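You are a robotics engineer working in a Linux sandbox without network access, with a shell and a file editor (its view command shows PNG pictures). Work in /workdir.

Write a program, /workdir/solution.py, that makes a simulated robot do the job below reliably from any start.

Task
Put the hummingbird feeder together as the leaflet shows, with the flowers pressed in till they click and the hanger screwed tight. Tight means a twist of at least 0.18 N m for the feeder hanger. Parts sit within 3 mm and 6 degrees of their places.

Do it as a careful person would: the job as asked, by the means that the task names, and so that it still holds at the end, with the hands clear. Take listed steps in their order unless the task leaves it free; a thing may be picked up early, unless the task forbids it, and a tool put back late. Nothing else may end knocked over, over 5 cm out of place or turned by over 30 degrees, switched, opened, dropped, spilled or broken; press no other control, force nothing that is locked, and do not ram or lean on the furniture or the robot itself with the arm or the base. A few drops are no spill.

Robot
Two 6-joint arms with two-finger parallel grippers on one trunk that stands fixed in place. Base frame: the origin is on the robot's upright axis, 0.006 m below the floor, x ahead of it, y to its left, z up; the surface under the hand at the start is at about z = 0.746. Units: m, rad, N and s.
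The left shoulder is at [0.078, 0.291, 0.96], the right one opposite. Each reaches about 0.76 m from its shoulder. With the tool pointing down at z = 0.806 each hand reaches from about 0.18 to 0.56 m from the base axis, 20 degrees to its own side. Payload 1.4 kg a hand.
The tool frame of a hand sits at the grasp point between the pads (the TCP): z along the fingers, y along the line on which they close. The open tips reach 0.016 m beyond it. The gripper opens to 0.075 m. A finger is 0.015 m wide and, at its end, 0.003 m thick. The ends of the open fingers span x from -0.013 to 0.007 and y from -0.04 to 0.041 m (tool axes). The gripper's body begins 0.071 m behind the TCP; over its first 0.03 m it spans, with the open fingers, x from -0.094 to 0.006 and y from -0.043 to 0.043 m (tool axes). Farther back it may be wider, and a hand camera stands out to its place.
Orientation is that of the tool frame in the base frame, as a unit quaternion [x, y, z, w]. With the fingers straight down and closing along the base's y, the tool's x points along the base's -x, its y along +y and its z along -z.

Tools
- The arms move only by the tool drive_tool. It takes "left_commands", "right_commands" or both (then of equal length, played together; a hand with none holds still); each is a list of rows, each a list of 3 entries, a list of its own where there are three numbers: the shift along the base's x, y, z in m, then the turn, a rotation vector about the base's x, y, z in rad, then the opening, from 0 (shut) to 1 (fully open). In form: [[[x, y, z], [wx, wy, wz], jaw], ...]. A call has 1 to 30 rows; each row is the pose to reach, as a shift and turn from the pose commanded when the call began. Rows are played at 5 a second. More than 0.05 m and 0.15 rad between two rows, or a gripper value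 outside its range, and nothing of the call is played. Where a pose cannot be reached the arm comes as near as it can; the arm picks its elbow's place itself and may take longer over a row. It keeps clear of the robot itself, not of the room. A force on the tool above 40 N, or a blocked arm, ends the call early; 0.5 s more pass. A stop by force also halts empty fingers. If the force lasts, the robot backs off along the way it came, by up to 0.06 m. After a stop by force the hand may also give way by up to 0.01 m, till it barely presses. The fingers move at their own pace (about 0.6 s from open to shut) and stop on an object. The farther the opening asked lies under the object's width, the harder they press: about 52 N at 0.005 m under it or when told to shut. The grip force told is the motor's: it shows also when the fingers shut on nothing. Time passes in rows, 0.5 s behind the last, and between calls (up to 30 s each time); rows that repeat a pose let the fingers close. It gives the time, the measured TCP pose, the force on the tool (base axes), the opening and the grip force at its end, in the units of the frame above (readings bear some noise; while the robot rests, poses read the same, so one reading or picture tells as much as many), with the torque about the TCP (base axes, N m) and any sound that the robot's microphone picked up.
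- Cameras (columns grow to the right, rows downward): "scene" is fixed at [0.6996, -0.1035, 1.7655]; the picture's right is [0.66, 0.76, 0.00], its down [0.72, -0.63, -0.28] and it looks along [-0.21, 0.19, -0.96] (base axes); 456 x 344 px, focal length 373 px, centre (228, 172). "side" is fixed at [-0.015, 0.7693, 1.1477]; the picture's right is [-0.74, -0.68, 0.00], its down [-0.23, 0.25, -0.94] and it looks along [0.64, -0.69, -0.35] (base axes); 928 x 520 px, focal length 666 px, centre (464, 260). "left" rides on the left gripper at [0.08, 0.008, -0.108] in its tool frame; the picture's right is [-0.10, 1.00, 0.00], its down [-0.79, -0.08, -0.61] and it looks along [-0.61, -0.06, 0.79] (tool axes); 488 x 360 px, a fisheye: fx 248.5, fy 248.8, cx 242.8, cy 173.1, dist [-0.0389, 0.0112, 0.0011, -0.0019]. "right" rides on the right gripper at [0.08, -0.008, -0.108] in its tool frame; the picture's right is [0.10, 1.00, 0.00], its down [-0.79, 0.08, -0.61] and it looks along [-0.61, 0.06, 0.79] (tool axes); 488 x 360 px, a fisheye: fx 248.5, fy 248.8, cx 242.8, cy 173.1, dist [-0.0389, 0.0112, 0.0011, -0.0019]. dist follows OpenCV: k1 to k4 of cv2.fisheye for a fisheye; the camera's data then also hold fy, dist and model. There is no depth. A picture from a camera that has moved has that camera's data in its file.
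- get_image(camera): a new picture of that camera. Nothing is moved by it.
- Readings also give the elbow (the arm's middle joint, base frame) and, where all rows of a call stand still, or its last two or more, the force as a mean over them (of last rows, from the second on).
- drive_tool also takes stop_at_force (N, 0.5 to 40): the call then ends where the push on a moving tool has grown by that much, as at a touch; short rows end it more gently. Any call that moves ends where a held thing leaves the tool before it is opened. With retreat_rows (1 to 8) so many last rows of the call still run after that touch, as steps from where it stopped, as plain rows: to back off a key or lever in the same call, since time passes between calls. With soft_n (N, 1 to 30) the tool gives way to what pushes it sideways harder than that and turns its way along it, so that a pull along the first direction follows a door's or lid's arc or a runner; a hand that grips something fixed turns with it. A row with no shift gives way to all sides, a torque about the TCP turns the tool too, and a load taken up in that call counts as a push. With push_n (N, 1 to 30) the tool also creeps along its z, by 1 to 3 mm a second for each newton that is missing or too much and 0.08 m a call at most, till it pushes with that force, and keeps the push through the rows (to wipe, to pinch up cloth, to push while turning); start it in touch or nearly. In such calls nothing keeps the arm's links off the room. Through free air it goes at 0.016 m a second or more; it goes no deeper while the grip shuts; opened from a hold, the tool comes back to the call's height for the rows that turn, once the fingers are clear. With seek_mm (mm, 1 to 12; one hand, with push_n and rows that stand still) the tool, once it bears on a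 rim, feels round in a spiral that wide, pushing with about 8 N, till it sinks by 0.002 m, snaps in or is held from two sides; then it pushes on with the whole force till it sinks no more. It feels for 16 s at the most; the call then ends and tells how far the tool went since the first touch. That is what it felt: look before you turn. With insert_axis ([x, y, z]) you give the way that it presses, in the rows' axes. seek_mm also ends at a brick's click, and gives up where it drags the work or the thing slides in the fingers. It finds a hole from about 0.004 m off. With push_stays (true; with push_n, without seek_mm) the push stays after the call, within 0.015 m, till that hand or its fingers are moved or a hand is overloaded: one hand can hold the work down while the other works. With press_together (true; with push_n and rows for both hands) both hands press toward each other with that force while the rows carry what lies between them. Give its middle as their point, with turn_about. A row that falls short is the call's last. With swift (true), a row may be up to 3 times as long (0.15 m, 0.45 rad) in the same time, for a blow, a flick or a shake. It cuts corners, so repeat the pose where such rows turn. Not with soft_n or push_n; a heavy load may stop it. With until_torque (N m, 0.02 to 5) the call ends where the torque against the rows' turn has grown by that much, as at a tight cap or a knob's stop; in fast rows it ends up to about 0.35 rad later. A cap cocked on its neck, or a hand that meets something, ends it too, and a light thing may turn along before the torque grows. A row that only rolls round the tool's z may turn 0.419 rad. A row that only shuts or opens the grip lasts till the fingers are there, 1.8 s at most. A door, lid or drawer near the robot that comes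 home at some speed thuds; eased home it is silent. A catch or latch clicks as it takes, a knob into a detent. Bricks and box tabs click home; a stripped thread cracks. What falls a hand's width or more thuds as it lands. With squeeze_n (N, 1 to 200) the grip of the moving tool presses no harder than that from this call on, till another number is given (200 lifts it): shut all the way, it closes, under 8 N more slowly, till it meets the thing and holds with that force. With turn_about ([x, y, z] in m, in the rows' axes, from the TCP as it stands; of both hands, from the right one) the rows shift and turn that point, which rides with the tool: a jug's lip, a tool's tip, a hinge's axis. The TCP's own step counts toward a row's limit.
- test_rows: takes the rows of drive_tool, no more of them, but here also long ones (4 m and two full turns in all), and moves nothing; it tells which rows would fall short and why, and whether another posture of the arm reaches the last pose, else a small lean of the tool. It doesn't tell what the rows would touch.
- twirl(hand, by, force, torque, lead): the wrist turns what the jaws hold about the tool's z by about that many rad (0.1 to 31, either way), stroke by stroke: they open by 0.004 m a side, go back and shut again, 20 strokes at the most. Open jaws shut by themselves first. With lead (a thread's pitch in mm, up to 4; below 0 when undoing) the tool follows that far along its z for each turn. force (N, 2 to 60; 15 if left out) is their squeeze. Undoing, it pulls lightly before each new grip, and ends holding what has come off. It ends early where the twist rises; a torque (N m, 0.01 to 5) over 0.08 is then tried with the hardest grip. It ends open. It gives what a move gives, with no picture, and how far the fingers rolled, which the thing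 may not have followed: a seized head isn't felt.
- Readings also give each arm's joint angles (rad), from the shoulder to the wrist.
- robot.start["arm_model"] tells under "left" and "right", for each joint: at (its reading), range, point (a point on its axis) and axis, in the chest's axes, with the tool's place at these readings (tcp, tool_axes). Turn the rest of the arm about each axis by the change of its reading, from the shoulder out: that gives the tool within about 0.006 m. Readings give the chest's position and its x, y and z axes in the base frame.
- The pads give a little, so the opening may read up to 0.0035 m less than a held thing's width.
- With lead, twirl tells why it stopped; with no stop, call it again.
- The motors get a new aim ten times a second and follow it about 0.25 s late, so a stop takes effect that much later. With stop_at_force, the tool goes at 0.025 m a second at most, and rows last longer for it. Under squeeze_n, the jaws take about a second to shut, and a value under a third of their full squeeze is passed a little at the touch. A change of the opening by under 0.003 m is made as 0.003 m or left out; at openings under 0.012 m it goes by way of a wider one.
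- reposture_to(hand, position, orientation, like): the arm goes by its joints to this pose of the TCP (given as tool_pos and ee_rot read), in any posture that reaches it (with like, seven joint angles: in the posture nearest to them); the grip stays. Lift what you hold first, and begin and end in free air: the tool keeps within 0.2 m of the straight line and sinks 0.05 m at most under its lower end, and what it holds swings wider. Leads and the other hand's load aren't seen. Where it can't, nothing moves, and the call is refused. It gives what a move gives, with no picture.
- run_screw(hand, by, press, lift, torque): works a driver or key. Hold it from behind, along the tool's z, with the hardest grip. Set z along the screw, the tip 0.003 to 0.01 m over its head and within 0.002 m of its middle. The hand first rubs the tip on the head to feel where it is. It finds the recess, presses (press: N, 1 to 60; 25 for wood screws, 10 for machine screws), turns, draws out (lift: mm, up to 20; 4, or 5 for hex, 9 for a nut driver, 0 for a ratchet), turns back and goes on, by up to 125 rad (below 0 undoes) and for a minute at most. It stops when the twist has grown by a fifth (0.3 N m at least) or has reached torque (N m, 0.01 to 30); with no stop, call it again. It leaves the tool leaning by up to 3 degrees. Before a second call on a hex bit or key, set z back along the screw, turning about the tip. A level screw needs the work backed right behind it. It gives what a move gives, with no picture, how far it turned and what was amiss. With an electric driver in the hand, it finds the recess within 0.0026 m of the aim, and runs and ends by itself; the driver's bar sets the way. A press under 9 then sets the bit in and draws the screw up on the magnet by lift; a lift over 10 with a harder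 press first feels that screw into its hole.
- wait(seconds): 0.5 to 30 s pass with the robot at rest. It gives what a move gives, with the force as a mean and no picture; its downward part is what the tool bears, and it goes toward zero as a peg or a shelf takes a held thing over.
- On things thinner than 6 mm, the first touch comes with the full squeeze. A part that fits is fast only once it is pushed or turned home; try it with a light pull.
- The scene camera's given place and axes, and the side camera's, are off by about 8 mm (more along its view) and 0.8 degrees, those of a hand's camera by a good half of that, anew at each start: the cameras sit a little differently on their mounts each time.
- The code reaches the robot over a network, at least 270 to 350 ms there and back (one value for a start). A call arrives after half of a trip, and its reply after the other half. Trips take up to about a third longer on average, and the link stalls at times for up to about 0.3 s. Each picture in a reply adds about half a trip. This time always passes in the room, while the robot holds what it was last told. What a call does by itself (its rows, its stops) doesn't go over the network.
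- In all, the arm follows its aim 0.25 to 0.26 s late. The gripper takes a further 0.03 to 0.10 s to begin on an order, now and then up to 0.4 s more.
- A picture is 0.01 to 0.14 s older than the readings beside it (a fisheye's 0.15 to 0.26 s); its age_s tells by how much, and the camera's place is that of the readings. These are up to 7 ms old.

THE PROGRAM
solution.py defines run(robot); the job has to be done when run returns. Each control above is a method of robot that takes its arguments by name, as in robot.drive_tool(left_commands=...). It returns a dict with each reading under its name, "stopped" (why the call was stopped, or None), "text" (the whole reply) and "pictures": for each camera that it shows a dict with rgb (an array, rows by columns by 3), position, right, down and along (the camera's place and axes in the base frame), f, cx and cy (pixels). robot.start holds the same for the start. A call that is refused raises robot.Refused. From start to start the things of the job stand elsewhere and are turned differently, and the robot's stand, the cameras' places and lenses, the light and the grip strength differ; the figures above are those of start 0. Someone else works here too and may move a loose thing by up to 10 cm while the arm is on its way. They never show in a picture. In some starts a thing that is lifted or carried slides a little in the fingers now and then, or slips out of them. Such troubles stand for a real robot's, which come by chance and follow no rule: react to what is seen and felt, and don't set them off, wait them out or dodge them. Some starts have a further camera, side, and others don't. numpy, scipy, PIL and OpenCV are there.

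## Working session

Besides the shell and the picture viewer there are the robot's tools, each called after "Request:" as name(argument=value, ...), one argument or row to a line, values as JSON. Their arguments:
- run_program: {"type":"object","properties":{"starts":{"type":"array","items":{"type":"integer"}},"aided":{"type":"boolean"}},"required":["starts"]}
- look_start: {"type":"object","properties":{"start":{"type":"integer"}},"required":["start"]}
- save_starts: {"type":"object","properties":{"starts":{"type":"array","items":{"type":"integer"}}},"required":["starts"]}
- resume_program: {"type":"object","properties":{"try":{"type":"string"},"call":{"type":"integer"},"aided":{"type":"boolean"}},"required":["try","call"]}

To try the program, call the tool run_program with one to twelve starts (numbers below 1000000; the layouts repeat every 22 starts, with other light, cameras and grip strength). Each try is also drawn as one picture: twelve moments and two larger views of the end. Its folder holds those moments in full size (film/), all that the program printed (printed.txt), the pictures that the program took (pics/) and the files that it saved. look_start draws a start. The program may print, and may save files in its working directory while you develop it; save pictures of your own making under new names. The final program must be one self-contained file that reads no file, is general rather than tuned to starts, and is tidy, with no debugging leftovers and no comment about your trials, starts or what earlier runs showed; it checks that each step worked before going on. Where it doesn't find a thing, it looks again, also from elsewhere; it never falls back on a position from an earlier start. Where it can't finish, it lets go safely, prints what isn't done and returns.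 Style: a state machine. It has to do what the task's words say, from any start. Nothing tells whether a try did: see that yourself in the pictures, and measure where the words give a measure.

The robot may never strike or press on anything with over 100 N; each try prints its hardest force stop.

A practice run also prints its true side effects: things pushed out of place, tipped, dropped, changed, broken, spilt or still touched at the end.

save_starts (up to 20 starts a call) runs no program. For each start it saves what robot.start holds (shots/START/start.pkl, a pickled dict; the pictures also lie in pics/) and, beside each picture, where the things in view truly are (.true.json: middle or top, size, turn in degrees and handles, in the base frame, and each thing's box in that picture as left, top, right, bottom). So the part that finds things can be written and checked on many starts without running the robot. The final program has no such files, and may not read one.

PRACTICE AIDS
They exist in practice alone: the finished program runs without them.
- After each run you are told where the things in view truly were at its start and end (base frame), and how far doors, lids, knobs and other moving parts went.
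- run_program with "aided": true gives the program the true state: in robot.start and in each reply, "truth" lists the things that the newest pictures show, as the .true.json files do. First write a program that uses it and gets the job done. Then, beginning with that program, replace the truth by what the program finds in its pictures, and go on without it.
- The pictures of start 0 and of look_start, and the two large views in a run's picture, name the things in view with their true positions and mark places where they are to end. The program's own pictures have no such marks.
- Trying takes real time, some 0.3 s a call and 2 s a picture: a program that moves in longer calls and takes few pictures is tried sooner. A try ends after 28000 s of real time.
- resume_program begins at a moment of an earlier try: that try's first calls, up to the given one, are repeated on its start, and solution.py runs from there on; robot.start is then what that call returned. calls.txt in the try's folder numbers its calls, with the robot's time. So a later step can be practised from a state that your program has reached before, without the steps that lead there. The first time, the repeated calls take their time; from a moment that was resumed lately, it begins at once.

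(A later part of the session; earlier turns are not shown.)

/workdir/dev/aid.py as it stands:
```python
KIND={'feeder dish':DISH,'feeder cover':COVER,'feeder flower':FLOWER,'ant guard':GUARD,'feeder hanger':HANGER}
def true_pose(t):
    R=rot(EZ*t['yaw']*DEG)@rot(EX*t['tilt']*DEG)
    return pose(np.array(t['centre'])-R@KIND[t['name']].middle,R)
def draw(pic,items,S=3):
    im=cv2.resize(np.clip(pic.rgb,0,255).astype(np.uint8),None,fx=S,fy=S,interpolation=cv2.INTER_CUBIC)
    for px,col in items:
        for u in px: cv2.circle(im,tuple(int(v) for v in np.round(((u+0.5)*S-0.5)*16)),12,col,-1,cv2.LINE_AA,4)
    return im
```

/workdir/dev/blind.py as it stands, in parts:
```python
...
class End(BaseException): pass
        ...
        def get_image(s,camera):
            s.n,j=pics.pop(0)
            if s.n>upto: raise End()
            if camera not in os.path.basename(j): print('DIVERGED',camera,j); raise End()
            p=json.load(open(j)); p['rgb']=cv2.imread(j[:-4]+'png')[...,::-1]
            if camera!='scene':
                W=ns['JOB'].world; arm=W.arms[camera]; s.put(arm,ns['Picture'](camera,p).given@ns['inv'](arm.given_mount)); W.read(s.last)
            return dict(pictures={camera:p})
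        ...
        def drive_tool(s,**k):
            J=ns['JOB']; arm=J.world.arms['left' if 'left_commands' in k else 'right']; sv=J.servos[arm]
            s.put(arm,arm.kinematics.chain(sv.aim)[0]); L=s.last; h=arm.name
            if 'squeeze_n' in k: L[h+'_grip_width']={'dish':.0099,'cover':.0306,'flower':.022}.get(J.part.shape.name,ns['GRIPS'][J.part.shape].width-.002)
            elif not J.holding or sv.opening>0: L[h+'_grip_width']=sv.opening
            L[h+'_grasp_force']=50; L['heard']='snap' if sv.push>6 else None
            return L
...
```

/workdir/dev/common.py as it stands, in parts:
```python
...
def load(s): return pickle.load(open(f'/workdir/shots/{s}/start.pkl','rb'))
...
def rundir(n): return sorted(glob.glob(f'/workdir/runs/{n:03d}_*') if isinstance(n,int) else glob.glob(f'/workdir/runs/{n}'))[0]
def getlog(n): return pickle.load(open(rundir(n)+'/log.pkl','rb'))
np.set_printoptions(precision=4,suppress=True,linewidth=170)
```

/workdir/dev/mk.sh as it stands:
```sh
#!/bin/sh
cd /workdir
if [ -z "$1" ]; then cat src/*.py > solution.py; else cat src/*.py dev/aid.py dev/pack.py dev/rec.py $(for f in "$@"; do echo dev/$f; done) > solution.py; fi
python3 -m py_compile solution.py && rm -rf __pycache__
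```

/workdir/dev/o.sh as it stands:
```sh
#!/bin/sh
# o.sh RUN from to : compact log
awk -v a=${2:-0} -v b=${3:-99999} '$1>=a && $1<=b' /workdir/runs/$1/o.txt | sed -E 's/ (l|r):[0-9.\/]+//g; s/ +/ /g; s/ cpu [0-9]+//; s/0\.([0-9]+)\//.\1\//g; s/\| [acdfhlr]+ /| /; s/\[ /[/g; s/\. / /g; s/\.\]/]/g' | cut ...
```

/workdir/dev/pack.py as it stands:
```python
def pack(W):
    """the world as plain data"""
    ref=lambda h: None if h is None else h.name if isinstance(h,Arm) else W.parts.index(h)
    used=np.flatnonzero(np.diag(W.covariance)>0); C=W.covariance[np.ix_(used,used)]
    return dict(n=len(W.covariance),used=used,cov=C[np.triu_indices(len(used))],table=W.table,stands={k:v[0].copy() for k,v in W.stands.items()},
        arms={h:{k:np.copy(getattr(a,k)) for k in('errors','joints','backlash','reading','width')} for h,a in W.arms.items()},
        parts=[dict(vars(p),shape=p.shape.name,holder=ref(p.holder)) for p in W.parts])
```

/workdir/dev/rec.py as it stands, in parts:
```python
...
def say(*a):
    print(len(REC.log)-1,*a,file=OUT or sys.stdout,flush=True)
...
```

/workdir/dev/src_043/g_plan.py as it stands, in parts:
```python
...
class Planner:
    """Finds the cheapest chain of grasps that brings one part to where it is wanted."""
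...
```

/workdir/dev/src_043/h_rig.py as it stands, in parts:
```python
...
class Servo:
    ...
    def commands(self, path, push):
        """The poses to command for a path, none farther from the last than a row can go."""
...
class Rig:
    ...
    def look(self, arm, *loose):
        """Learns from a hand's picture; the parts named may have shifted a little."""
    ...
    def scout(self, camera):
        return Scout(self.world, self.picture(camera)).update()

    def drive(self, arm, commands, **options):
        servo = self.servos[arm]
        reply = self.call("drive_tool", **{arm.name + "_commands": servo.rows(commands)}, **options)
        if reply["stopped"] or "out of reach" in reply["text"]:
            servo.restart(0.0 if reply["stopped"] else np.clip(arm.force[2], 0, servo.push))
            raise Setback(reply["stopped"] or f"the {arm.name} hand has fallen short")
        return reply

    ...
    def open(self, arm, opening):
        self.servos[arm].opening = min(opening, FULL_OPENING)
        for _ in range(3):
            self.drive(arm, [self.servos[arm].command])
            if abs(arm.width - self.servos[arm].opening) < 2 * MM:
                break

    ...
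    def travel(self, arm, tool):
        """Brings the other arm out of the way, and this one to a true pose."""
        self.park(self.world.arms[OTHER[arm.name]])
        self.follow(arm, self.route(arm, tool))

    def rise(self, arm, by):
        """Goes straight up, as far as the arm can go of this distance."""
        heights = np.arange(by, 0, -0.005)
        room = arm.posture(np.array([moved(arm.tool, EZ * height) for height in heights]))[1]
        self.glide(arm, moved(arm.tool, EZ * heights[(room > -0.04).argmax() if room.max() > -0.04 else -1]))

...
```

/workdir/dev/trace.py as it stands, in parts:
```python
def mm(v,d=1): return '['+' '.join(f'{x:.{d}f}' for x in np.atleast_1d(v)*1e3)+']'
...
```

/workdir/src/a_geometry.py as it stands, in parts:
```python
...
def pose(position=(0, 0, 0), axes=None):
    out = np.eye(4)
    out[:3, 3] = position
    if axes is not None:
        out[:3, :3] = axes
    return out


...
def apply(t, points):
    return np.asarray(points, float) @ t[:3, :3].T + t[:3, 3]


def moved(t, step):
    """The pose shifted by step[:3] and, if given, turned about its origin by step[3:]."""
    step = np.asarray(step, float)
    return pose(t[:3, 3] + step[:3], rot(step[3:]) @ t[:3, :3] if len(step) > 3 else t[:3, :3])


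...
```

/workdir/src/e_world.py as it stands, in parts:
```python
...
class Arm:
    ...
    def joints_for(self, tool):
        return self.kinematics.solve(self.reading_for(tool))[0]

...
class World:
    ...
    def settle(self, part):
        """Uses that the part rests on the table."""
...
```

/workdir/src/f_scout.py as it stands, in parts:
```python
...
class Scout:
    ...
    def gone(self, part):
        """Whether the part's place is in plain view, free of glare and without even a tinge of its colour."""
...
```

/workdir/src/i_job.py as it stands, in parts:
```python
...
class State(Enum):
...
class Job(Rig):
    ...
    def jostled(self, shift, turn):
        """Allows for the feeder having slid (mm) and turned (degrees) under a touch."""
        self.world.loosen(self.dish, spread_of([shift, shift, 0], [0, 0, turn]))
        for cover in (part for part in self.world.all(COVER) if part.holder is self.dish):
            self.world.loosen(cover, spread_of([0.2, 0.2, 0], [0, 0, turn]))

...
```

Request:
resume_program(
  try="043_start7024",
  call=277,
)

```text
start 7024: the program ran to its end; ended at 523 s after 0 calls; force stops 0; side effects: hf flower0 is still touched; picture: runs/048_start7024/film.png
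truly, at the start (base frame, m): feeder dish middle [0.39, 0.226, 0.78], turned -15.0 degrees; feeder cover middle [0.522, 0.504, 0.755], turned 24.0 degrees; ant guard middle [0.626, -0.094, 0.748], turned -133.0 degrees; feeder flower middle [0.502, 0.104, 0.751], turned 3.0 degrees; feeder flower middle [0.524, -0.124, 0.751], turned -6.0 degrees; feeder flower middle [0.596, -0.005, 0.751], turned -11.0 degrees; feeder flower middle [0.537, -0.24, 0.751], turned -119.0 degrees; feeder flower middle [0.44, 0.025, 0.751], turned -130.0 degrees; feeder hanger middle [0.335, 0.003, 0.749], turned 77.0 degrees
truly, at the end (base frame, m): feeder dish middle [0.32, -0.15, 0.78], turned -62.0 degrees; feeder cover middle [0.32, -0.15, 0.778], turned -82.0 degrees; ant guard middle [0.626, -0.094, 0.748], turned -133.0 degrees; feeder flower middle [0.289, -0.118, 0.775], turned -77.0 degrees; feeder flower middle [0.28, -0.17, 0.775], turned 20.0 degrees; feeder flower middle [0.326, -0.195, 0.775], turned 16.0 degrees; feeder flower middle [0.365, -0.158, 0.775], turned -90.0 degrees; feeder flower middle [0.342, -0.111, 0.775], turned -104.0 degrees; feeder hanger middle [0.335, 0.003, 0.749], turned 77.0 degrees
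{'stopped': None, 't': 523.1, 'left_tool_pos': [0.2929, -0.1102, 0.8083], 'left_ee_rot': [0.473, 0.875, -0.069, 0.083], 'left_wrist_force': [0.5, -0.4, 0.8], 'left_moment': [0.0, -0.02, -0.02], 'left_grip_width': 0.0, 'left_grasp_force': 43.0, 'left_joint angles': [1.038, 0.878, 0.0, 1.243, 0.808, 1.538, 0.051], 'left_elbow': [0.173, 0.108, 1.129]}
t: 523.1
left_tool_pos: [0.2929, -0.1102, 0.8083]
left_ee_rot: [0.473, 0.875, -0.069, 0.083]
left_wrist_force: [0.5, -0.4, 0.8]
left_moment: [0.0, -0.02, -0.02]
left_grip_width: 0.0
left_grasp_force: 43.0
left_joint angles: [1.038, 0.878, 0.0, 1.243, 0.808, 1.538, 0.051]
left_elbow: [0.173, 0.108, 1.129]
right_tool_pos: [0.2583, -0.3001, 0.9951]
right_ee_rot: [0.008, 0.976, 0.007, 0.216]
right_wrist_force: [0.3, 0.2, -0.8]
right_moment: [-0.02, 0.02, 0.02]
right_grip_width: 0.06
right_grasp_forc
```

Request:
resume_program(
  try="043_start7024",
  call=278,
)

```text
start 7024: the program ran to its end; ended at 524 s after 0 calls; force stops 1, the hardest at 71 N; side effects: none; picture: runs/049_start7024/film.png
truly, at the start (base frame, m): feeder dish middle [0.39, 0.226, 0.78], turned -15.0 degrees; feeder cover middle [0.522, 0.504, 0.755], turned 24.0 degrees; ant guard middle [0.626, -0.094, 0.748], turned -133.0 degrees; feeder flower middle [0.502, 0.104, 0.751], turned 3.0 degrees; feeder flower middle [0.524, -0.124, 0.751], turned -6.0 degrees; feeder flower middle [0.596, -0.005, 0.751], turned -11.0 degrees; feeder flower middle [0.537, -0.24, 0.751], turned -119.0 degrees; feeder flower middle [0.44, 0.025, 0.751], turned -130.0 degrees; feeder hanger middle [0.335, 0.003, 0.749], turned 77.0 degrees
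truly, at the end (base frame, m): feeder dish middle [0.352, -0.131, 0.78], turned -29.0 degrees; feeder cover middle [0.352, -0.131, 0.778], turned -27.0 degrees; ant guard middle [0.626, -0.094, 0.748], turned -133.0 degrees; feeder flower middle [0.308, -0.139, 0.775], turned -22.0 degrees; feeder flower middle [0.346, -0.176, 0.775], turned 77.0 degrees; feeder flower middle [0.393, -0.151, 0.775], turned 73.0 degrees; feeder flower middle [0.384, -0.099, 0.775], turned -35.0 degrees; feeder flower middle [0.332, -0.091, 0.775], turned -47.0 degrees; feeder hanger middle [0.335, 0.003, 0.749], turned 77.0 degrees
{'stopped': 'stopped in row 2 (left hand): the force on the tool passed its limit at 71 N (the readings are from after the stop); the commanded pose is now the measured one', 't': 524.3, 'left_tool_pos': [0.2933, -0.1126, 0.8208], 'left_ee_rot': [0.473, 0.873, -0.075, 0.09], 'left_wrist_force': [-0.1, 0.4, -0.1], 'left_moment': [-0.02, -0.02, -0.02], 'left_grip_width': 0.0, 'left_grasp_force': 0.1, 'left_joint angles': [1.038, 0.853, 0.0, 1.236, 0.82, 1.536, 0.051], 'left_elbow': [0.171, 0.111, 1.134]}
t: 524.3
left_tool_pos: [0.2933, -0.1126, 0.8208]
left_ee_rot: [0.473, 0.873, -0.075, 0.09]
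left_wrist_force: [-0.1, 0.4, -0.1]
left_moment: [-0.02, -0.02, -0.02]
left_grip_width: 0.0
left_grasp_force: 0.1
left_joint angles: [1.038, 0.853, 0.0, 1.236, 0.82, 1.536, 0.051]
left_elbow: [0.171, 0.111, 1.134]
right_tool_pos: [0.2582, -0.2999, 0.995]
right_ee_rot: [0.008, 0.976, 0.008, 0.216]
right_wrist_force: [0.2, 0.3, -0.8]
right_moment: [-0.02, 0.02, 0.01]
right_grip_width: 0.06
right_grasp_force
```

```bash
cd /workdir; sed -n '/^class Kinematics/,$p' src/a_geometry.py
```

```text
class Kinematics:
    """Forward and closed-form inverse kinematics of one arm."""

    USED = [0, 1, 3, 4, 5, 6]
    ZERO = np.array([0, 0, np.pi / 2, 0, np.pi / 2, 0])    # upper arm up, the rest straight ahead

    def __init__(self, start, hand):
        model = start["arm_model"][hand]
        chest = np.array(start["chest position"], float)
        self.range = np.array(model["range"])[self.USED]
        self.zero = np.array(model["at"])[self.USED]
        self.points = np.array(model["point"])[self.USED] + chest
        self.axes = unit(np.array(model["axis"])[self.USED])
        axes = Rotation.from_matrix(np.array(model["tool_axes"]).T).as_matrix()
        self.tool = pose(np.array(model["tcp"]) + chest, axes)
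        tool, points, axes = self.chain(self.ZERO)
        self.zero, self.points, self.axes = self.ZERO, points, np.round(axes)
        self.tool = pose(tool[:3, 3], np.round(tool[:3, :3]))
        self.base = points[0]
        self.wrist = apply(inv(self.tool), [points[4, 0], points[3, 1], points[3, 2]])

    def chain(self, q):
        """The tool's pose, and a point on and the direction of each joint's axis."""
        r, t = np.eye(3), np.zeros(3)
        points, axes = np.empty((6, 3)), np.empty((6, 3))
        for i in range(6):
            points[i], axes[i] = r @ self.points[i] + t, r @ self.axes[i]
            r = r @ rot(self.axes[i] * (q[i] - self.zero[i]))
            t = points[i] - r @ self.points[i]
        return pose(t, r) @ self.tool, points, axes

    def jacobian(self, q):
        tool, points, axes = self.chain(q)
        return np.vstack([cross(axes, tool[:3, 3] - points).T, axes.T])

    def solve(self, tools, offsets=0.0):
        """Joint angles for (..., 4, 4) tool poses, and the least room (rad) to any limit."""
        p = self.points
        x, z = tools[..., :3, 0], tools[..., :3, 2]
        wrist = tools[..., :3, 3] + tools[..., :3, :3] @ self.wrist - [p[0, 0], p[0, 1], p[1, 2]]
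        yaw = np.arctan2(wrist[..., 1], wrist[..., 0])
        ahead = np.stack([np.cos(yaw), np.sin(yaw), 0 * yaw], -1)
        aside = np.stack([-np.sin(yaw), np.cos(yaw), 0 * yaw], -1)
        pitch = np.arctan2(-z[..., 2], (z * ahead).sum(-1))
        swing = np.arcsin(np.clip((z * aside).sum(-1), -1, 1))
        under = -ahead * np.sin(pitch)[..., None] - EZ * np.cos(pitch)[..., None]
        roll = np.arctan2((cross(under, x) * z).sum(-1), (under * x).sum(-1))
        link = p[4, 0] - p[3, 0]
        r = np.hypot(wrist[..., 0], wrist[..., 1]) - (p[1, 0] - p[0, 0]) - link * np.cos(pitch)
        h = wrist[..., 2] + link * np.sin(pitch)
        upper, fore, span = norm(p[2] - p[1]), norm(p[3] - p[2]), np.hypot(r, h)
        bend = np.arccos(np.clip((span**2 - upper**2 - fore**2) / (2 * upper * fore), -1, 1))
        lean = np.arctan2(r, h) - np.arctan2(fore * np.sin(bend), upper + fore * np.cos(bend))
        elbow = bend - np.arctan2(p[3, 0] - p[2, 0], p[3, 2] - p[2, 2])
        q = np.stack([yaw, lean, elbow, pitch - lean - elbow, swing, roll], -1)
        q = q * self.axes.sum(1) + self.ZERO - offsets
        room = np.minimum(q - self.range[:, 0], self.range[:, 1] - q).min(-1)
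        return q, np.minimum(room, bend - 0.2 - 10 * np.maximum(span - upper - fore, 0))

    def bearing(self, point):
        return np.arctan2(point[1] - self.base[1], point[0] - self.base[0])

    def distance(self, point):
        return norm(np.asarray(point)[..., :2] - self.base[:2], axis=-1)
```

```bash
cd /workdir; cat > solution.py <<'E'
import numpy as np
def show(s): print({k[5:]:v for k,v in s.items() if k in('left_tool_pos','left_wrist_force','left_moment','left_grasp_force')},s.get('heard'),s['stopped'])
def run(robot):
    robot.get_image(camera='left'); robot.get_image(camera='side')
    sh=(1-np.cos(np.linspace(0,np.pi,8)[1:]))/2
    show(robot.drive_tool(left_commands=[[[0,0,0.03*s+0.002],[0,0,0],0] for s in sh]))
E
```

```text
(no output)
```

Request:
resume_program(
  try="043_start7024",
  call=277,
)

```text
start 7024: the program ran to its end; ended at 527 s after 3 calls; force stops 0; side effects: none; picture: runs/050_start7024/film.png
truly, at the start (base frame, m): feeder dish middle [0.39, 0.226, 0.78], turned -15.0 degrees; feeder cover middle [0.522, 0.504, 0.755], turned 24.0 degrees; ant guard middle [0.626, -0.094, 0.748], turned -133.0 degrees; feeder flower middle [0.502, 0.104, 0.751], turned 3.0 degrees; feeder flower middle [0.524, -0.124, 0.751], turned -6.0 degrees; feeder flower middle [0.596, -0.005, 0.751], turned -11.0 degrees; feeder flower middle [0.537, -0.24, 0.751], turned -119.0 degrees; feeder flower middle [0.44, 0.025, 0.751], turned -130.0 degrees; feeder hanger middle [0.335, 0.003, 0.749], turned 77.0 degrees
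truly, at the end (base frame, m): feeder dish middle [0.32, -0.15, 0.78], turned -62.0 degrees; feeder cover middle [0.32, -0.15, 0.778], turned -82.0 degrees; ant guard middle [0.626, -0.094, 0.748], turned -133.0 degrees; feeder flower middle [0.289, -0.118, 0.775], turned -77.0 degrees; feeder flower middle [0.28, -0.17, 0.775], turned 20.0 degrees; feeder flower middle [0.326, -0.195, 0.775], turned 16.0 degrees; feeder flower middle [0.365, -0.158, 0.775], turned -90.0 degrees; feeder flower middle [0.342, -0.111, 0.775], turned -104.0 degrees; feeder hanger middle [0.335, 0.003, 0.749], turned 77.0 degrees
{'tool_pos': [0.2917, -0.1076, 0.8314], 'wrist_force': [0.0, 1.2, 0.0], 'moment': [0.0, 0.02, -0.02], 'grasp_force': 43.0} None None
```

```bash
cd /workdir/runs/050_start7024; ls pics film; python3 - <<'E'
import cv2,numpy as np,glob,json
l=cv2.imread(sorted(glob.glob('pics/*left.png'))[-1]); f=sorted(glob.glob('pics/*side.png'))[-1]; s=cv2.imread(f); c=json.load(open(f[:-3]+'json'))
d=np.array([.3,-.12,.8])-c['position']; u=c['cx']+c['f']*d@c['right']/(d@c['along']); v=c['cy']+c['f']*d@c['down']/(d@c['along']); print(u,v)
a=cv2.resize(l[40:280,120:400],None,fx=2.5,fy=2.5,interpolation=cv2.INTER_CUBIC)
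b=cv2.resize(cv2.getRectSubPix(s,(200,200),(u,v)),(600,600),interpolation=cv2.INTER_CUBIC)
cv2.imwrite('/workdir/dev/a.png',np.clip(np.hstack([a,b])*1.4,0,255))
E
```

```text
film:
00_521s.png
01_521s.png
02_521s.png
03_521s.png
04_521s.png
05_521s.png
06_527s.png
07_527s.png
08_527s.png
09_527s.png
10_527s.png
11_527s.png

pics:
322_left.json
322_left.png
323_side.json
323_side.png
713.9918262286315 265.0803497316266[ WARN:0@0.047] global loadsave.cpp:1063 imwrite_ Unsupported depth image for selected encoder is fallbacked to CV_8U.
```

View /workdir/dev/a.png

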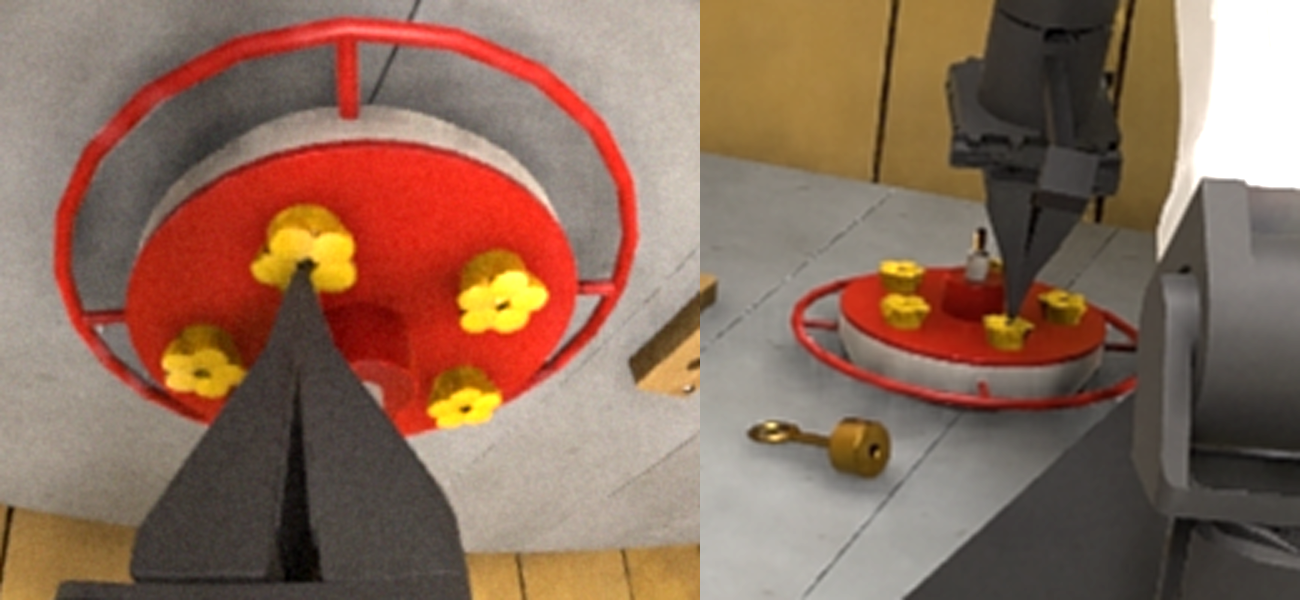

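```bash
cd /workdir/dev; cat > t48.py <<'E'
from common import *
import re,sys
n=0; big=[]
for d in sorted(glob.glob('/workdir/runs/0[2-9]*')):
    if not os.path.exists(d+'/log.pkl') or not os.path.exists(d+'/o.txt'): continue
    lines=[l.split() for l in open(d+'/o.txt') if ' == ' in l]
    spans=[(int(a[0]),int(b[0])) for a,b in zip(lines,lines[1:]) if a[2]=='PRESS']
    if not spans: continue
    L=pickle.load(open(d+'/log.pkl','rb'))
    def tr(i,name):
        r=L[i][2]
        return next((t for t in r.get('truth',[]) if t['name']==name),None) if isinstance(r,dict) and L[i][0]=='get_image' else None
    for a,b in spans:
        A,B=tr(a,'feeder cover'),tr(b,'feeder cover')
        if not(A and B): continue
        n+=1; s=np.linalg.norm(np.subtract(A['centre'],B['centre']))*1e3; y=(B['yaw']-A['yaw']+180)%360-180
        big.append((s,y))
        if s>9 or abs(y)>10: print(os.path.basename(d),a,b,round(s),y)
    del L
print(n,np.percentile(np.abs(big),[50,90,99],axis=0))
E
python3 t48.py; df -h /workdir | tail -1
```

```text
469 [[0. 0.]
 [0. 0.]
 [1. 1.]]
/dev/vda        252G   20G   62G  24% /
```

```bash
cd /workdir/dev; ./mk.sh trace.py
```

```text
(no output)
```

Request:
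run_program(
  starts=[49,113,20006,20019,900031,20012,29,7019],
  aided=true,
)

```text
start 49: the program ran to its end; ended at 952 s after 453 calls; force stops 1, the hardest at 40 N; side effects: none; picture: runs/051_start49/film.png
truly, at the start (base frame, m): feeder dish middle [0.54, 0.209, 0.776], turned 91.0 degrees; feeder cover middle [0.536, 0.422, 0.751], turned 70.0 degrees; ant guard middle [0.51, -0.017, 0.744], turned -32.0 degrees; feeder flower middle [0.291, 0.061, 0.747], turned -15.0 degrees; feeder flower middle [0.515, 0.057, 0.747], turned -159.0 degrees; feeder flower middle [0.471, -0.207, 0.747], turned 160.0 degrees; feeder flower middle [0.361, 0.158, 0.747], turned 158.0 degrees; feeder flower middle [0.372, -0.144, 0.747], turned 105.0 degrees; feeder hanger middle [0.378, -0.253, 0.745], turned -38.0 degrees
truly, at the end (base frame, m): feeder dish middle [0.355, 0.303, 0.776], turned 85.0 degrees; feeder cover middle [0.356, 0.303, 0.774], turned 33.0 degrees; ant guard middle [0.355, 0.304, 0.798], turned -18.0 degrees; feeder flower middle [0.393, 0.328, 0.77], turned 32.0 degrees; feeder flower middle [0.344, 0.347, 0.77], turned -175.0 degrees; feeder flower middle [0.34, 0.261, 0.77], turned -130.0 degrees; feeder flower middle [0.391, 0.275, 0.77], turned 176.0 degrees; feeder flower middle [0.311, 0.306, 0.77], turned 141.0 degrees; feeder hanger middle [0.355, 0.303, 0.842], turned 135.0 degrees
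press: stopped in row 2 (left hand): the force on the tool passed its limit at 40 N (the readings are from after the stop); the commanded pose is now the measured one
The feeder is put together.

start 113: the program ran to its end; ended at 1159 s after 522 calls; force stops 0; side effects: none; picture: runs/051_start113/film.png
truly, at the start (base frame, m): feeder dish middle [0.613, 0.114, 0.777], turned -156.0 degrees; feeder cover middle [0.552, 0.355, 0.752], turned 151.0 degrees; ant guard middle [0.456, -0.103, 0.745], turned -103.0 degrees; feeder flower middle [0.576, -0.043, 0.748], turned 48.0 degrees; feeder flower middle [0.469, -0.222, 0.748], turned -140.0 degrees; feeder flower middle [0.403, 0.128, 0.748], turned 46.0 degrees; feeder flower middle [0.371, 0.061, 0.748], turned -66.0 degrees; feeder flower middle [0.453, 0.062, 0.748], turned -76.0 degrees; feeder hanger middle [0.664, -0.259, 0.746], turned -120.0 degrees
truly, at the end (base frame, m): feeder dish middle [0.297, -0.089, 0.777], turned 124.0 degrees; feeder cover middle [0.297, -0.089, 0.775], turned 50.0 degrees; ant guard middle [0.297, -0.089, 0.799], turned -122.0 degrees; feeder flower middle [0.253, -0.099, 0.772], turned 58.0 degrees; feeder flower middle [0.338, -0.106, 0.772], turned -146.0 degrees; feeder flower middle [0.273, -0.05, 0.772], turned -20.0 degrees; feeder flower middle [0.326, -0.054, 0.772], turned -117.0 degrees; feeder flower middle [0.293, -0.133, 0.772], turned -125.0 degrees; feeder hanger middle [0.297, -0.089, 0.844], turned 27.0 degrees
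approach: the flower is not where it was
The feeder is put together.

start 20006: the program ran to its end; ended at 1173 s after 533 calls; force stops 0; side effects: none; picture: runs/051_start20006/film.png
truly, at the start (base frame, m): feeder dish middle [0.469, -0.039, 0.778], turned 60.0 degrees; feeder cover middle [0.534, 0.217, 0.753], turned -106.0 degrees; ant guard middle [0.52, -0.228, 0.746], turned -26.0 degrees; feeder flower middle [0.452, -0.383, 0.749], turned -19.0 degrees; feeder flower middle [0.577, -0.358, 0.749], turned -104.0 degrees; feeder flower middle [0.603, -0.233, 0.749], turned 158.0 degrees; feeder flower middle [0.686, -0.284, 0.749], turned -123.0 degrees; feeder flower middle [0.692, -0.177, 0.749], turned -32.0 degrees; feeder hanger middle [0.554, -0.428, 0.747], turned 169.0 degrees
truly, at the end (base frame, m): feeder dish middle [0.341, -0.018, 0.778], turned 71.0 degrees; feeder cover middle [0.342, -0.018, 0.776], turned -134.0 degrees; ant guard middle [0.52, -0.228, 0.746], turned -26.0 degrees; feeder flower middle [0.348, 0.026, 0.773], turned 112.0 degrees; feeder flower middle [0.386, -0.011, 0.773], turned -58.0 degrees; feeder flower middle [0.302, 0.002, 0.773], turned -61.0 degrees; feeder flower middle [0.31, -0.05, 0.773], turned -57.0 degrees; feeder flower middle [0.692, -0.177, 0.749], turned -32.0 degrees; feeder hanger middle [0.554, -0.428, 0.747], turned 169.0 degrees
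set_down: stopped in row 7 (right hand): the held thing left the tool; the commanded pose is now the measured one
grasp: the flower is not between the fingers
approach: the flower is not where it was
approach: the flower is not where it was
approach: the flower is not where it was
Not done: flower, ant guard, hanger

start 20019: the program ran to its end; ended at 937 s after 480 calls; force stops 0; side effects: none; picture: runs/051_start20019/film.png
truly, at the start (base frame, m): feeder dish middle [0.468, 0.117, 0.782], turned -115.0 degrees; feeder cover middle [0.599, 0.413, 0.757], turned 0.0 degrees; ant guard middle [0.637, 0.166, 0.749], turned 71.0 degrees; feeder flower middle [0.482, -0.19, 0.753], turned -94.0 degrees; feeder flower middle [0.304, 0.077, 0.753], turned -52.0 degrees; feeder flower middle [0.657, 0.086, 0.753], turned -156.0 degrees; feeder flower middle [0.515, -0.079, 0.753], turned -4.0 degrees; feeder flower middle [0.36, -0.209, 0.753], turned -129.0 degrees; feeder hanger middle [0.476, -0.313, 0.751], turned -120.0 degrees
truly, at the end (base frame, m): feeder dish middle [0.307, -0.053, 0.782], turned 167.0 degrees; feeder cover middle [0.308, -0.054, 0.78], turned -123.0 degrees; ant guard middle [0.307, -0.054, 0.803], turned -21.0 degrees; feeder flower middle [0.264, -0.042, 0.776], turned -82.0 degrees; feeder flower middle [0.336, -0.088, 0.776], turned -132.0 degrees; feeder flower middle [0.305, -0.009, 0.776], turned 100.0 degrees; feeder flower middle [0.283, -0.092, 0.776], turned -8.0 degrees; feeder flower middle [0.35, -0.037, 0.776], turned -150.0 degrees; feeder hanger middle [0.307, -0.053, 0.848], turned -31.0 degrees
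The feeder is put together.

start 900031: the program ran to its end; ended at 707 s after 345 calls; force stops 0; side effects: none; picture: runs/051_start900031/film.png
truly, at the start (base frame, m): feeder dish middle [0.486, 0.085, 0.772], turned -35.0 degrees; feeder cover middle [0.387, 0.342, 0.747], turned 4.0 degrees; ant guard middle [0.596, -0.156, 0.74], turned -139.0 degrees; feeder flower middle [0.379, -0.096, 0.743], turned 47.0 degrees; feeder flower middle [0.607, -0.233, 0.743], turned -19.0 degrees; feeder flower middle [0.38, -0.403, 0.743], turned -6.0 degrees; feeder flower middle [0.282, -0.193, 0.743], turned -132.0 degrees; feeder flower middle [0.536, -0.289, 0.743], turned 36.0 degrees; feeder hanger middle [0.5, -0.12, 0.741], turned -167.0 degrees
truly, at the end (base frame, m): feeder dish middle [0.336, 0.06, 0.772], turned -51.0 degrees; feeder cover middle [0.336, 0.06, 0.77], turned -33.0 degrees; ant guard middle [0.596, -0.156, 0.74], turned -139.0 degrees; feeder flower middle [0.374, 0.035, 0.766], turned 47.0 degrees; feeder flower middle [0.607, -0.233, 0.743], turned -19.0 degrees; feeder flower middle [0.371, 0.088, 0.766], turned 55.0 degrees; feeder flower middle [0.324, 0.016, 0.766], turned -146.0 degrees; feeder flower middle [0.32, 0.102, 0.766], turned 112.0 degrees; feeder hanger middle [0.5, -0.12, 0.741], turned -167.0 degrees
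Not done: flower, ant guard, hanger

start 20012: the program ran to its end; ended at 790 s after 395 calls; force stops 0; side effects: none; picture: runs/051_start20012/film.png
truly, at the start (base frame, m): feeder dish middle [0.421, 0.16, 0.79], turned -107.0 degrees; feeder cover middle [0.558, 0.37, 0.765], turned -74.0 degrees; ant guard middle [0.59, 0.0, 0.757], turned 169.0 degrees; feeder flower middle [0.329, -0.178, 0.761], turned 128.0 degrees; feeder flower middle [0.516, -0.157, 0.761], turned -64.0 degrees; feeder flower middle [0.421, -0.151, 0.761], turned 31.0 degrees; feeder flower middle [0.348, -0.118, 0.761], turned -50.0 degrees; feeder flower middle [0.547, -0.213, 0.761], turned 85.0 degrees; feeder hanger middle [0.345, -0.03, 0.759], turned -67.0 degrees
truly, at the end (base frame, m): feeder dish middle [0.415, 0.155, 0.79], turned -126.0 degrees; feeder cover middle [0.416, 0.155, 0.788], turned -124.0 degrees; ant guard middle [0.415, 0.155, 0.811], turned 159.0 degrees; feeder flower middle [0.391, 0.118, 0.784], turned 126.0 degrees; feeder flower middle [0.414, 0.2, 0.784], turned -37.0 degrees; feeder flower middle [0.373, 0.168, 0.784], turned 42.0 degrees; feeder flower middle [0.444, 0.12, 0.784], turned -20.0 degrees; feeder flower middle [0.458, 0.171, 0.784], turned 122.0 degrees; feeder hanger middle [0.415, 0.155, 0.856], turned -56.0 degrees
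The feeder is put together.

start 29: the program ran to its end; ended at 831 s after 422 calls; force stops 0; side effects: none; picture: runs/051_start29/film.png
truly, at the start (base frame, m): feeder dish middle [0.377, 0.112, 0.773], turned -43.0 degrees; feeder cover middle [0.724, 0.317, 0.748], turned 100.0 degrees; ant guard middle [0.491, -0.278, 0.741], turned -126.0 degrees; feeder flower middle [0.59, -0.196, 0.744], turned -84.0 degrees; feeder flower middle [0.578, -0.125, 0.744], turned -60.0 degrees; feeder flower middle [0.546, 0.118, 0.744], turned -73.0 degrees; feeder flower middle [0.364, -0.078, 0.744], turned 40.0 degrees; feeder flower middle [0.435, -0.061, 0.744], turned 163.0 degrees; feeder hanger middle [0.655, 0.009, 0.742], turned 48.0 degrees
truly, at the end (base frame, m): feeder dish middle [0.399, 0.107, 0.773], turned -71.0 degrees; feeder cover middle [0.399, 0.106, 0.771], turned 38.0 degrees; ant guard middle [0.399, 0.107, 0.794], turned -96.0 degrees; feeder flower middle [0.434, 0.134, 0.767], turned -86.0 degrees; feeder flower middle [0.383, 0.149, 0.767], turned -1.0 degrees; feeder flower middle [0.386, 0.063, 0.767], turned -133.0 degrees; feeder flower middle [0.436, 0.081, 0.767], turned 24.0 degrees; feeder flower middle [0.354, 0.105, 0.767], turned 164.0 degrees; feeder hanger middle [0.399, 0.107, 0.839], turned 106.0 degrees
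The feeder is put together.

start 7019: the program ran to its end; ended at 974 s after 466 calls; force stops 0; side effects: none; picture: runs/051_start7019/film.png
truly, at the start (base frame, m): feeder dish middle [0.477, 0.077, 0.78], turned -88.0 degrees; feeder cover middle [0.49, 0.303, 0.755], turned -60.0 degrees; ant guard middle [0.425, -0.314, 0.747], turned -163.0 degrees; feeder flower middle [0.697, -0.206, 0.751], turned -32.0 degrees; feeder flower middle [0.57, -0.054, 0.751], turned -128.0 degrees; feeder flower middle [0.645, -0.03, 0.751], turned 26.0 degrees; feeder flower middle [0.65, -0.097, 0.751], turned 143.0 degrees; feeder flower middle [0.384, -0.239, 0.751], turned -129.0 degrees; feeder hanger middle [0.405, -0.104, 0.748], turned -45.0 degrees
truly, at the end (base frame, m): feeder dish middle [0.322, 0.044, 0.78], turned -125.0 degrees; feeder cover middle [0.323, 0.044, 0.778], turned -127.0 degrees; ant guard middle [0.323, 0.044, 0.801], turned -139.0 degrees; feeder flower middle [0.349, 0.008, 0.774], turned 39.0 degrees; feeder flower middle [0.366, 0.058, 0.774], turned -122.0 degrees; feeder flower middle [0.28, 0.059, 0.774], turned 35.0 degrees; feeder flower middle [0.323, 0.089, 0.774], turned -134.0 degrees; feeder flower middle [0.296, 0.008, 0.774], turned -123.0 degrees; feeder hanger middle [0.322, 0.044, 0.846], turned -31.0 degrees
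approach: no way to take up the flower
The feeder is put together.
```

```bash
cd /workdir/dev; n=$(grep SETBACK ../runs/051_start49/o.txt | head -1 | cut -d' ' -f1); ./o.sh 051_start49 $((n-10)) $((n+12)); python3 - <<E
from common import *
L=getlog('051_start49')
for i in range($n-4,$n+2):
    name,k,r=L[i]
    if name!='drive_tool': continue
    print(i,{a:b for a,b in k.items() if 'comm' not in a},[ (np.round(np.array(c[0])*1e3,1).tolist()) for c in k['left_commands']],np.round(k['left_commands'][-1][1],3))
    print('   ',{a[5:]:b for a,b in r.items() if a.startswith('left_') and 'elbow' not in a},r.get('heard'),r['t'])
for i in range($n-9,$n+8):
    if L[i][0]=='get_image': print(i,[(t['name'][7:],t['centre'],t['yaw']) for t in L[i][2]['truth'] if t['name'] in('feeder dish','feeder cover')])
E
```

```text
192 look d74 c88 r69 F64 f78 f89 a72 f57 | [316 291 787] t0 e[-0 -3 1] T1
194 push 0 dev [-0.2 -0.6 0.1] F [-0 1 -0] M 0.01
195 push 0 dev [-0.2 -0.3 -0.2] F [-0 -0 1] M 0.0
197 == VERIFY flower t 426
198 look d76 c82 r62 F87 f88 f87 a83 | [315 291 773] t0 e[-1 -3 1] T0
198 == PRESS flower t 426
201 push 0 dev [1.7 0.3 0.6] F [-0 1 0] M -0.02
202 !! SETBACK press stopped in row 2 (left hand): the force on the tool passed its limit a
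202 == RECOVER flower t 436
203 push 0 dev [-0.1 0.1 0.0] F [-0 0 0] M 0.03
207 scout left d77 c88 F85 f86 f73 | miss [313 292 774] t1 e[-0 -3 2] T0
207 == SEARCH flower t 445
207 known a[508 -21 746] t0 e[-2 -4 2] T0; f[313 292 774] t1 e[-0 -3 2] T0; f[468 -211 749] t0 e[-3 -4 2] T0; h[374 -258 746] t102 e[-4 -5 1] T102; f[514 54 746] t73 e[-1 -3 -1] T0
207 == CHOOSE flower t 445
208 scout scene l78 r74 d92 c95 a90 | miss [313 292 774] t1 e[-0 -3 2] T0
208 == VERIFY flower t 445
209 look d78 c90 F83 f88 f72 | [313 292 774] t1 e[-0 -3 2] T0
209 == PRESS flower t 445
212 push 0 dev [0.3 -0.1 -0.3] F [0 0 1] M 0.01
213 push 7 dev [-0.4 -0.5 -1.8] F [0 0 7] M 0.0 snap
214 push 0 dev [0.4 -0.7 -1.0] F [1 0 1] M -0.01 snap
199 {} [[-4.8, 0.3, -3.4], [-6.6, -0.8, -3.4], [-7.5, -1.5, -2.6], [-7.7, -2.1, -1.8], [-7.5, -2.4, -0.9], [-6.7, -2.5, 0.1], [-5.4, -2.2, 1.0], [-3.6, -1.5, 2.1], [-1.5, -0.4, 3.1], [0.3, 0.8, 4.0], [4.0, 2.8, 6.1], [4.0, 2.8, 6.1]] [0.004 0.047 1.048]
    {'tool_pos': [0.3149, 0.2979, 0.8221], 'ee_rot': [-0.492, 0.856, 0.087, 0.128], 'wrist_force': [-0.2, 0.6, 0.4], 'moment': [-0.03, -0.02, -0.01], 'grip_width': 0.0, 'grasp_force': 40.5, 'joint angles': [0.047, 0.099, 0.0, 2.375, 0.541, 1.857, 1.073]} None 430.1
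200 {} [[1.1, -0.1, -1.8], [0.2, -0.7, -4.8], [0.1, -1.3, -8.3], [-0.1, -1.5, -11.8], [-0.2, -1.7, -14.3], [-0.2, -1.7, -15.3]] [ 0.001 -0.002 -0.009]
    {'tool_pos': [0.3151, 0.2976, 0.8086], 'ee_rot': [-0.489, 0.858, 0.086, 0.129], 'wrist_force': [-0.4, -0.5, 1.4], 'moment': [0.0, 0.03, 0.02], 'grip_width': 0.0, 'grasp_force': 40.5, 'joint angles': [0.047, 0.138, 0.0, 2.4, 0.475, 1.855, 1.066]} None 432.2
201 {} [[0.3, -0.1, -0.5], [0.3, -0.1, -2.2], [0.2, -0.2, -4.4], [0.2, -0.2, -6.7], [0.2, -0.2, -8.3], [0.2, -0.2, -8.9]] [-0.    -0.001  0.001]
    {'tool_pos': [0.3178, 0.2972, 0.8005], 'ee_rot': [-0.49, 0.857, 0.084, 0.132], 'wrist_force': [-0.2, 0.8, 0.1], 'moment': [0.04, 0.03, -0.02], 'grip_width': 0.0, 'grasp_force': 41.0, 'joint angles': [0.049, 0.166, 0.0, 2.41, 0.429, 1.855, 1.068]} None 434.3
202 {} [[-3.1, -0.1, -2.0], [-6.2, -0.2, -4.0], [-9.4, -0.4, -6.0], [-12.5, -0.5, -7.9]] [-0.004  0.045 -0.   ]
    {'tool_pos': [0.3171, 0.2976, 0.8007], 'ee_rot': [-0.491, 0.857, 0.086, 0.132], 'wrist_force': [0.2, 0.9, 0.6], 'moment': [0.03, 0.0, 0.01], 'grip_width': 0.0, 'grasp_force': 0.0, 'joint angles': [0.051, 0.166, 0.0, 2.41, 0.433, 1.859, 1.07]} None 435.6
203 {} [[-0.1, -0.4, 0.3], [-0.1, -0.4, 0.3], [-0.1, -0.4, 0.3], [-0.1, -0.4, 0.3]] [-0.    -0.002 -0.001]
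    {'tool_pos': [0.3171, 0.2977, 0.8007], 'ee_rot': [-0.491, 0.857, 0.086, 0.132], 'wrist_force': [0.0, -0.5, -0.2], 'mean force': [-0.19, 0.03, 0.25], 'moment': [0.03, 0.02, 0.03], 'grip_width': 0.0, 'grasp_force': 0.1, 'joint angles': [0.049, 0.166, 0.0, 2.41, 0.433, 1.859, 1.07]} None 437.3
198 [('dish', [0.357, 0.312, 0.776], 107.0), ('cover', [0.357, 0.312, 0.774], 60.0)]
207 [('dish', [0.357, 0.307, 0.776], 101.0), ('cover', [0.357, 0.306, 0.774], 51.0)]
208 [('dish', [0.357, 0.307, 0.776], 101.0), ('cover', [0.357, 0.306, 0.774], 51.0)]
209 [('dish', [0.357, 0.307, 0.776], 101.0), ('cover', [0.357, 0.306, 0.774], 51.0)]
```

```bash
cd /workdir/dev; cat > x_press.py <<'E'
plain_press=Job.press
def stress(self):
    r=plain_press(self)
    if not self.part.done: return r
    world,flower,arm=self.world,self.part,self.arm; rng=np.random.default_rng(int(world.table*1e7)); count={}
    for block in range(BLOCKS):
        opening,pitch=cfg=CONFIGS[block%len(CONFIGS)]; c=count.setdefault(cfg,[0,[]])
        try:
            holds=[h for h in Planner(world,flower).holds(moved(world.pose(flower),EZ*PROUD),pitches=[pitch*DEG]) if h.arm is arm]
            if not holds: continue
            hold=min(holds,key=lambda h:h.cost+rng.uniform(0,1.5))
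            def tool(h,d=np.zeros(3)):
                return pose(apply(world.pose(flower),EZ*FLOWER.height)+EZ*h+rot(EZ*hold.yaw)@d,hold.tool[:3,:3])@pose(np.array([-6,0,-16])*MM)
            self.servos[arm].opening=opening*MM
            self.travel(arm,tool(.015)); self.jostled(3,4); self.look(arm,self.dish); self.settle(arm,tool(.005),1.5*MM)
            for k in range(5):
                ds=[np.r_[rng.normal(0,2,2),0]*MM for _ in range(5)]
                path=[arm.joints_for(tool(h*MM,d)) for d in ds for h in (3.5,1,-1.5,-3,-.5,3.5)]
                try: self.drive(arm,self.servos[arm].commands(path,0)[:30],stop_at_force=12); c[0]+=5
                except Setback as e:
                    row=int(str(e).split('row ')[1].split()[0]) if 'row ' in str(e) else 1
                    say('SPIKE',cfg,mm(arm.width),str(e)[:110],mm(ds[(row-1)//6]),arm.force); c[0]+=row//6; c[1].append(str(e).split('): ')[-1][-95:-80])
                    break
            self.rise(arm,.02)
        except Setback as e:
            say('trouble',e); self.rise(arm,.02); self.jostled(8,10); self.scout(arm.name)
    print({k:(v[0],len(v[1])) for k,v in count.items()})
    return State.DONE
Job.press=stress
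BLOCKS=60; CONFIGS=[(0,15),(0,30),(8,15),(8,30)]
E
./mk.sh trace.py x_press.py
```

```text
(no output)
```

Request:
run_program(
  starts=[49,7024,29,7023],
  aided=true,
)

```text
start 49: the program ran to its end; ended at 3162 s after 709 calls; force stops 2, the hardest at 121 N; side effects: none; picture: runs/052_start49/film.png
truly, at the start (base frame, m): feeder dish middle [0.54, 0.209, 0.776], turned 91.0 degrees; feeder cover middle [0.536, 0.422, 0.751], turned 70.0 degrees; ant guard middle [0.51, -0.017, 0.744], turned -32.0 degrees; feeder flower middle [0.291, 0.061, 0.747], turned -15.0 degrees; feeder flower middle [0.515, 0.057, 0.747], turned -159.0 degrees; feeder flower middle [0.471, -0.207, 0.747], turned 160.0 degrees; feeder flower middle [0.361, 0.158, 0.747], turned 158.0 degrees; feeder flower middle [0.372, -0.144, 0.747], turned 105.0 degrees; feeder hanger middle [0.378, -0.253, 0.745], turned -38.0 degrees
truly, at the end (base frame, m): feeder dish middle [0.497, 0.297, 0.776], turned 87.0 degrees; feeder cover middle [0.498, 0.296, 0.774], turned 71.0 degrees; ant guard middle [0.51, -0.017, 0.744], turned -32.0 degrees; feeder flower middle [0.543, 0.296, 0.77], turned 71.0 degrees; feeder flower middle [0.515, 0.057, 0.747], turned -159.0 degrees; feeder flower middle [0.471, -0.207, 0.747], turned 160.0 degrees; feeder flower middle [0.361, 0.158, 0.747], turned 158.0 degrees; feeder flower middle [0.372, -0.144, 0.747], turned 105.0 degrees; feeder hanger middle [0.378, -0.253, 0.745], turned -38.0 degrees; leaflet middle [0.835, 0.153, 0.868], turned -94.0 degrees
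grasp: stopped in row 7 (left hand): the held thing left the tool; the commanded pose is now the measured one
{(0, 15): (352, 1), (0, 30): (355, 1), (8, 15): (375, 0), (8, 30): (375, 0)}

start 7024: the program ran to its end; ended at 3050 s after 660 calls; force stops 0; side effects: none; picture: runs/052_start7024/film.png
truly, at the start (base frame, m): feeder dish middle [0.39, 0.226, 0.78], turned -15.0 degrees; feeder cover middle [0.522, 0.504, 0.755], turned 24.0 degrees; ant guard middle [0.626, -0.094, 0.748], turned -133.0 degrees; feeder flower middle [0.502, 0.104, 0.751], turned 3.0 degrees; feeder flower middle [0.524, -0.124, 0.751], turned -6.0 degrees; feeder flower middle [0.596, -0.005, 0.751], turned -11.0 degrees; feeder flower middle [0.537, -0.24, 0.751], turned -119.0 degrees; feeder flower middle [0.44, 0.025, 0.751], turned -130.0 degrees; feeder hanger middle [0.335, 0.003, 0.749], turned 77.0 degrees
truly, at the end (base frame, m): feeder dish middle [0.401, -0.115, 0.78], turned -34.0 degrees; feeder cover middle [0.402, -0.114, 0.778], turned -50.0 degrees; ant guard middle [0.626, -0.094, 0.748], turned -133.0 degrees; feeder flower middle [0.502, 0.104, 0.751], turned 3.0 degrees; feeder flower middle [0.524, -0.124, 0.751], turned -6.0 degrees; feeder flower middle [0.596, -0.005, 0.751], turned -11.0 degrees; feeder flower middle [0.537, -0.24, 0.751], turned -119.0 degrees; feeder flower middle [0.443, -0.097, 0.775], turned -88.0 degrees; feeder hanger middle [0.335, 0.003, 0.749], turned 77.0 degrees; leaflet middle [0.83, 0.123, 0.873], turned -86.0 degrees
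{(0, 15): (375, 0), (0, 30): (375, 0), (8, 15): (375, 0), (8, 30): (375, 0)}

start 29: the program ran to its end; ended at 2583 s after 568 calls; force stops 0; side effects: none; picture: runs/052_start29/film.png
truly, at the start (base frame, m): feeder dish middle [0.377, 0.112, 0.773], turned -43.0 degrees; feeder cover middle [0.724, 0.317, 0.748], turned 100.0 degrees; ant guard middle [0.491, -0.278, 0.741], turned -126.0 degrees; feeder flower middle [0.59, -0.196, 0.744], turned -84.0 degrees; feeder flower middle [0.578, -0.125, 0.744], turned -60.0 degrees; feeder flower middle [0.546, 0.118, 0.744], turned -73.0 degrees; feeder flower middle [0.364, -0.078, 0.744], turned 40.0 degrees; feeder flower middle [0.435, -0.061, 0.744], turned 163.0 degrees; feeder hanger middle [0.655, 0.009, 0.742], turned 48.0 degrees
truly, at the end (base frame, m): feeder dish middle [0.564, 0.024, 0.773], turned -60.0 degrees; feeder cover middle [0.565, 0.023, 0.771], turned 47.0 degrees; ant guard middle [0.491, -0.278, 0.741], turned -126.0 degrees; feeder flower middle [0.59, -0.196, 0.744], turned -84.0 degrees; feeder flower middle [0.578, -0.125, 0.744], turned -60.0 degrees; feeder flower middle [0.587, 0.122, 0.744], turned -100.0 degrees; feeder flower middle [0.605, 0.005, 0.767], turned 37.0 degrees; feeder flower middle [0.435, -0.061, 0.744], turned 163.0 degrees; feeder hanger middle [0.692, 0.007, 0.742], turned 66.0 degrees; leaflet middle [0.88, -0.021, 0.865], turned -96.0 degrees
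{(0, 15): (275, 0), (0, 30): (375, 0), (8, 15): (250, 0), (8, 30): (350, 0)}

start 7023: the program ran to its end; ended at 1807 s after 430 calls; force stops 0; side effects: none; picture: runs/052_start7023/film.png
truly, at the start (base frame, m): feeder dish middle [0.54, 0.209, 0.78], turned 91.0 degrees; feeder cover middle [0.536, 0.422, 0.755], turned 70.0 degrees; ant guard middle [0.51, -0.017, 0.748], turned -32.0 degrees; feeder flower middle [0.291, 0.061, 0.751], turned -15.0 degrees; feeder flower middle [0.515, 0.057, 0.751], turned -159.0 degrees; feeder flower middle [0.471, -0.207, 0.751], turned 160.0 degrees; feeder flower middle [0.361, 0.158, 0.751], turned 158.0 degrees; feeder flower middle [0.372, -0.144, 0.751], turned 105.0 degrees; feeder hanger middle [0.378, -0.253, 0.749], turned -38.0 degrees
truly, at the end (base frame, m): feeder dish middle [0.631, 0.297, 0.78], turned 120.0 degrees; feeder cover middle [0.631, 0.297, 0.778], turned 70.0 degrees; ant guard middle [0.51, -0.017, 0.748], turned -32.0 degrees; feeder flower middle [0.676, 0.296, 0.774], turned 61.0 degrees; feeder flower middle [0.515, 0.057, 0.751], turned -159.0 degrees; feeder flower middle [0.471, -0.207, 0.751], turned 160.0 degrees; feeder flower middle [0.361, 0.158, 0.751], turned 158.0 degrees; feeder flower middle [0.372, -0.144, 0.751], turned 105.0 degrees; feeder hanger middle [0.378, -0.253, 0.749], turned -38.0 degrees; leaflet middle [0.835, 0.153, 0.872], turned -94.0 degrees
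{(0, 15): (200, 0), (0, 30): (250, 0), (8, 15): (175, 0), (8, 30): (225, 0)}
```

```bash
cd /workdir/runs; grep -h -E "SPIKE|trouble|CRASH" 052_*/o.txt | cut -c1-200 | head -50
```

```text
207 SPIKE (0, 15) [0.0] stopped in row 17 (left hand): the force on the tool passed its limit at 121 N (the readings are from after th [1.0 1.4 0.0] [-0.1 -0.1  0.2]
325 SPIKE (0, 30) [0.0] stopped in row 5 (left hand): the force on the tool passed its limit at 40 N (the readings are from after the  [-1.9 -0.4 0.0] [ 0.8 -0.1  0.3]
```

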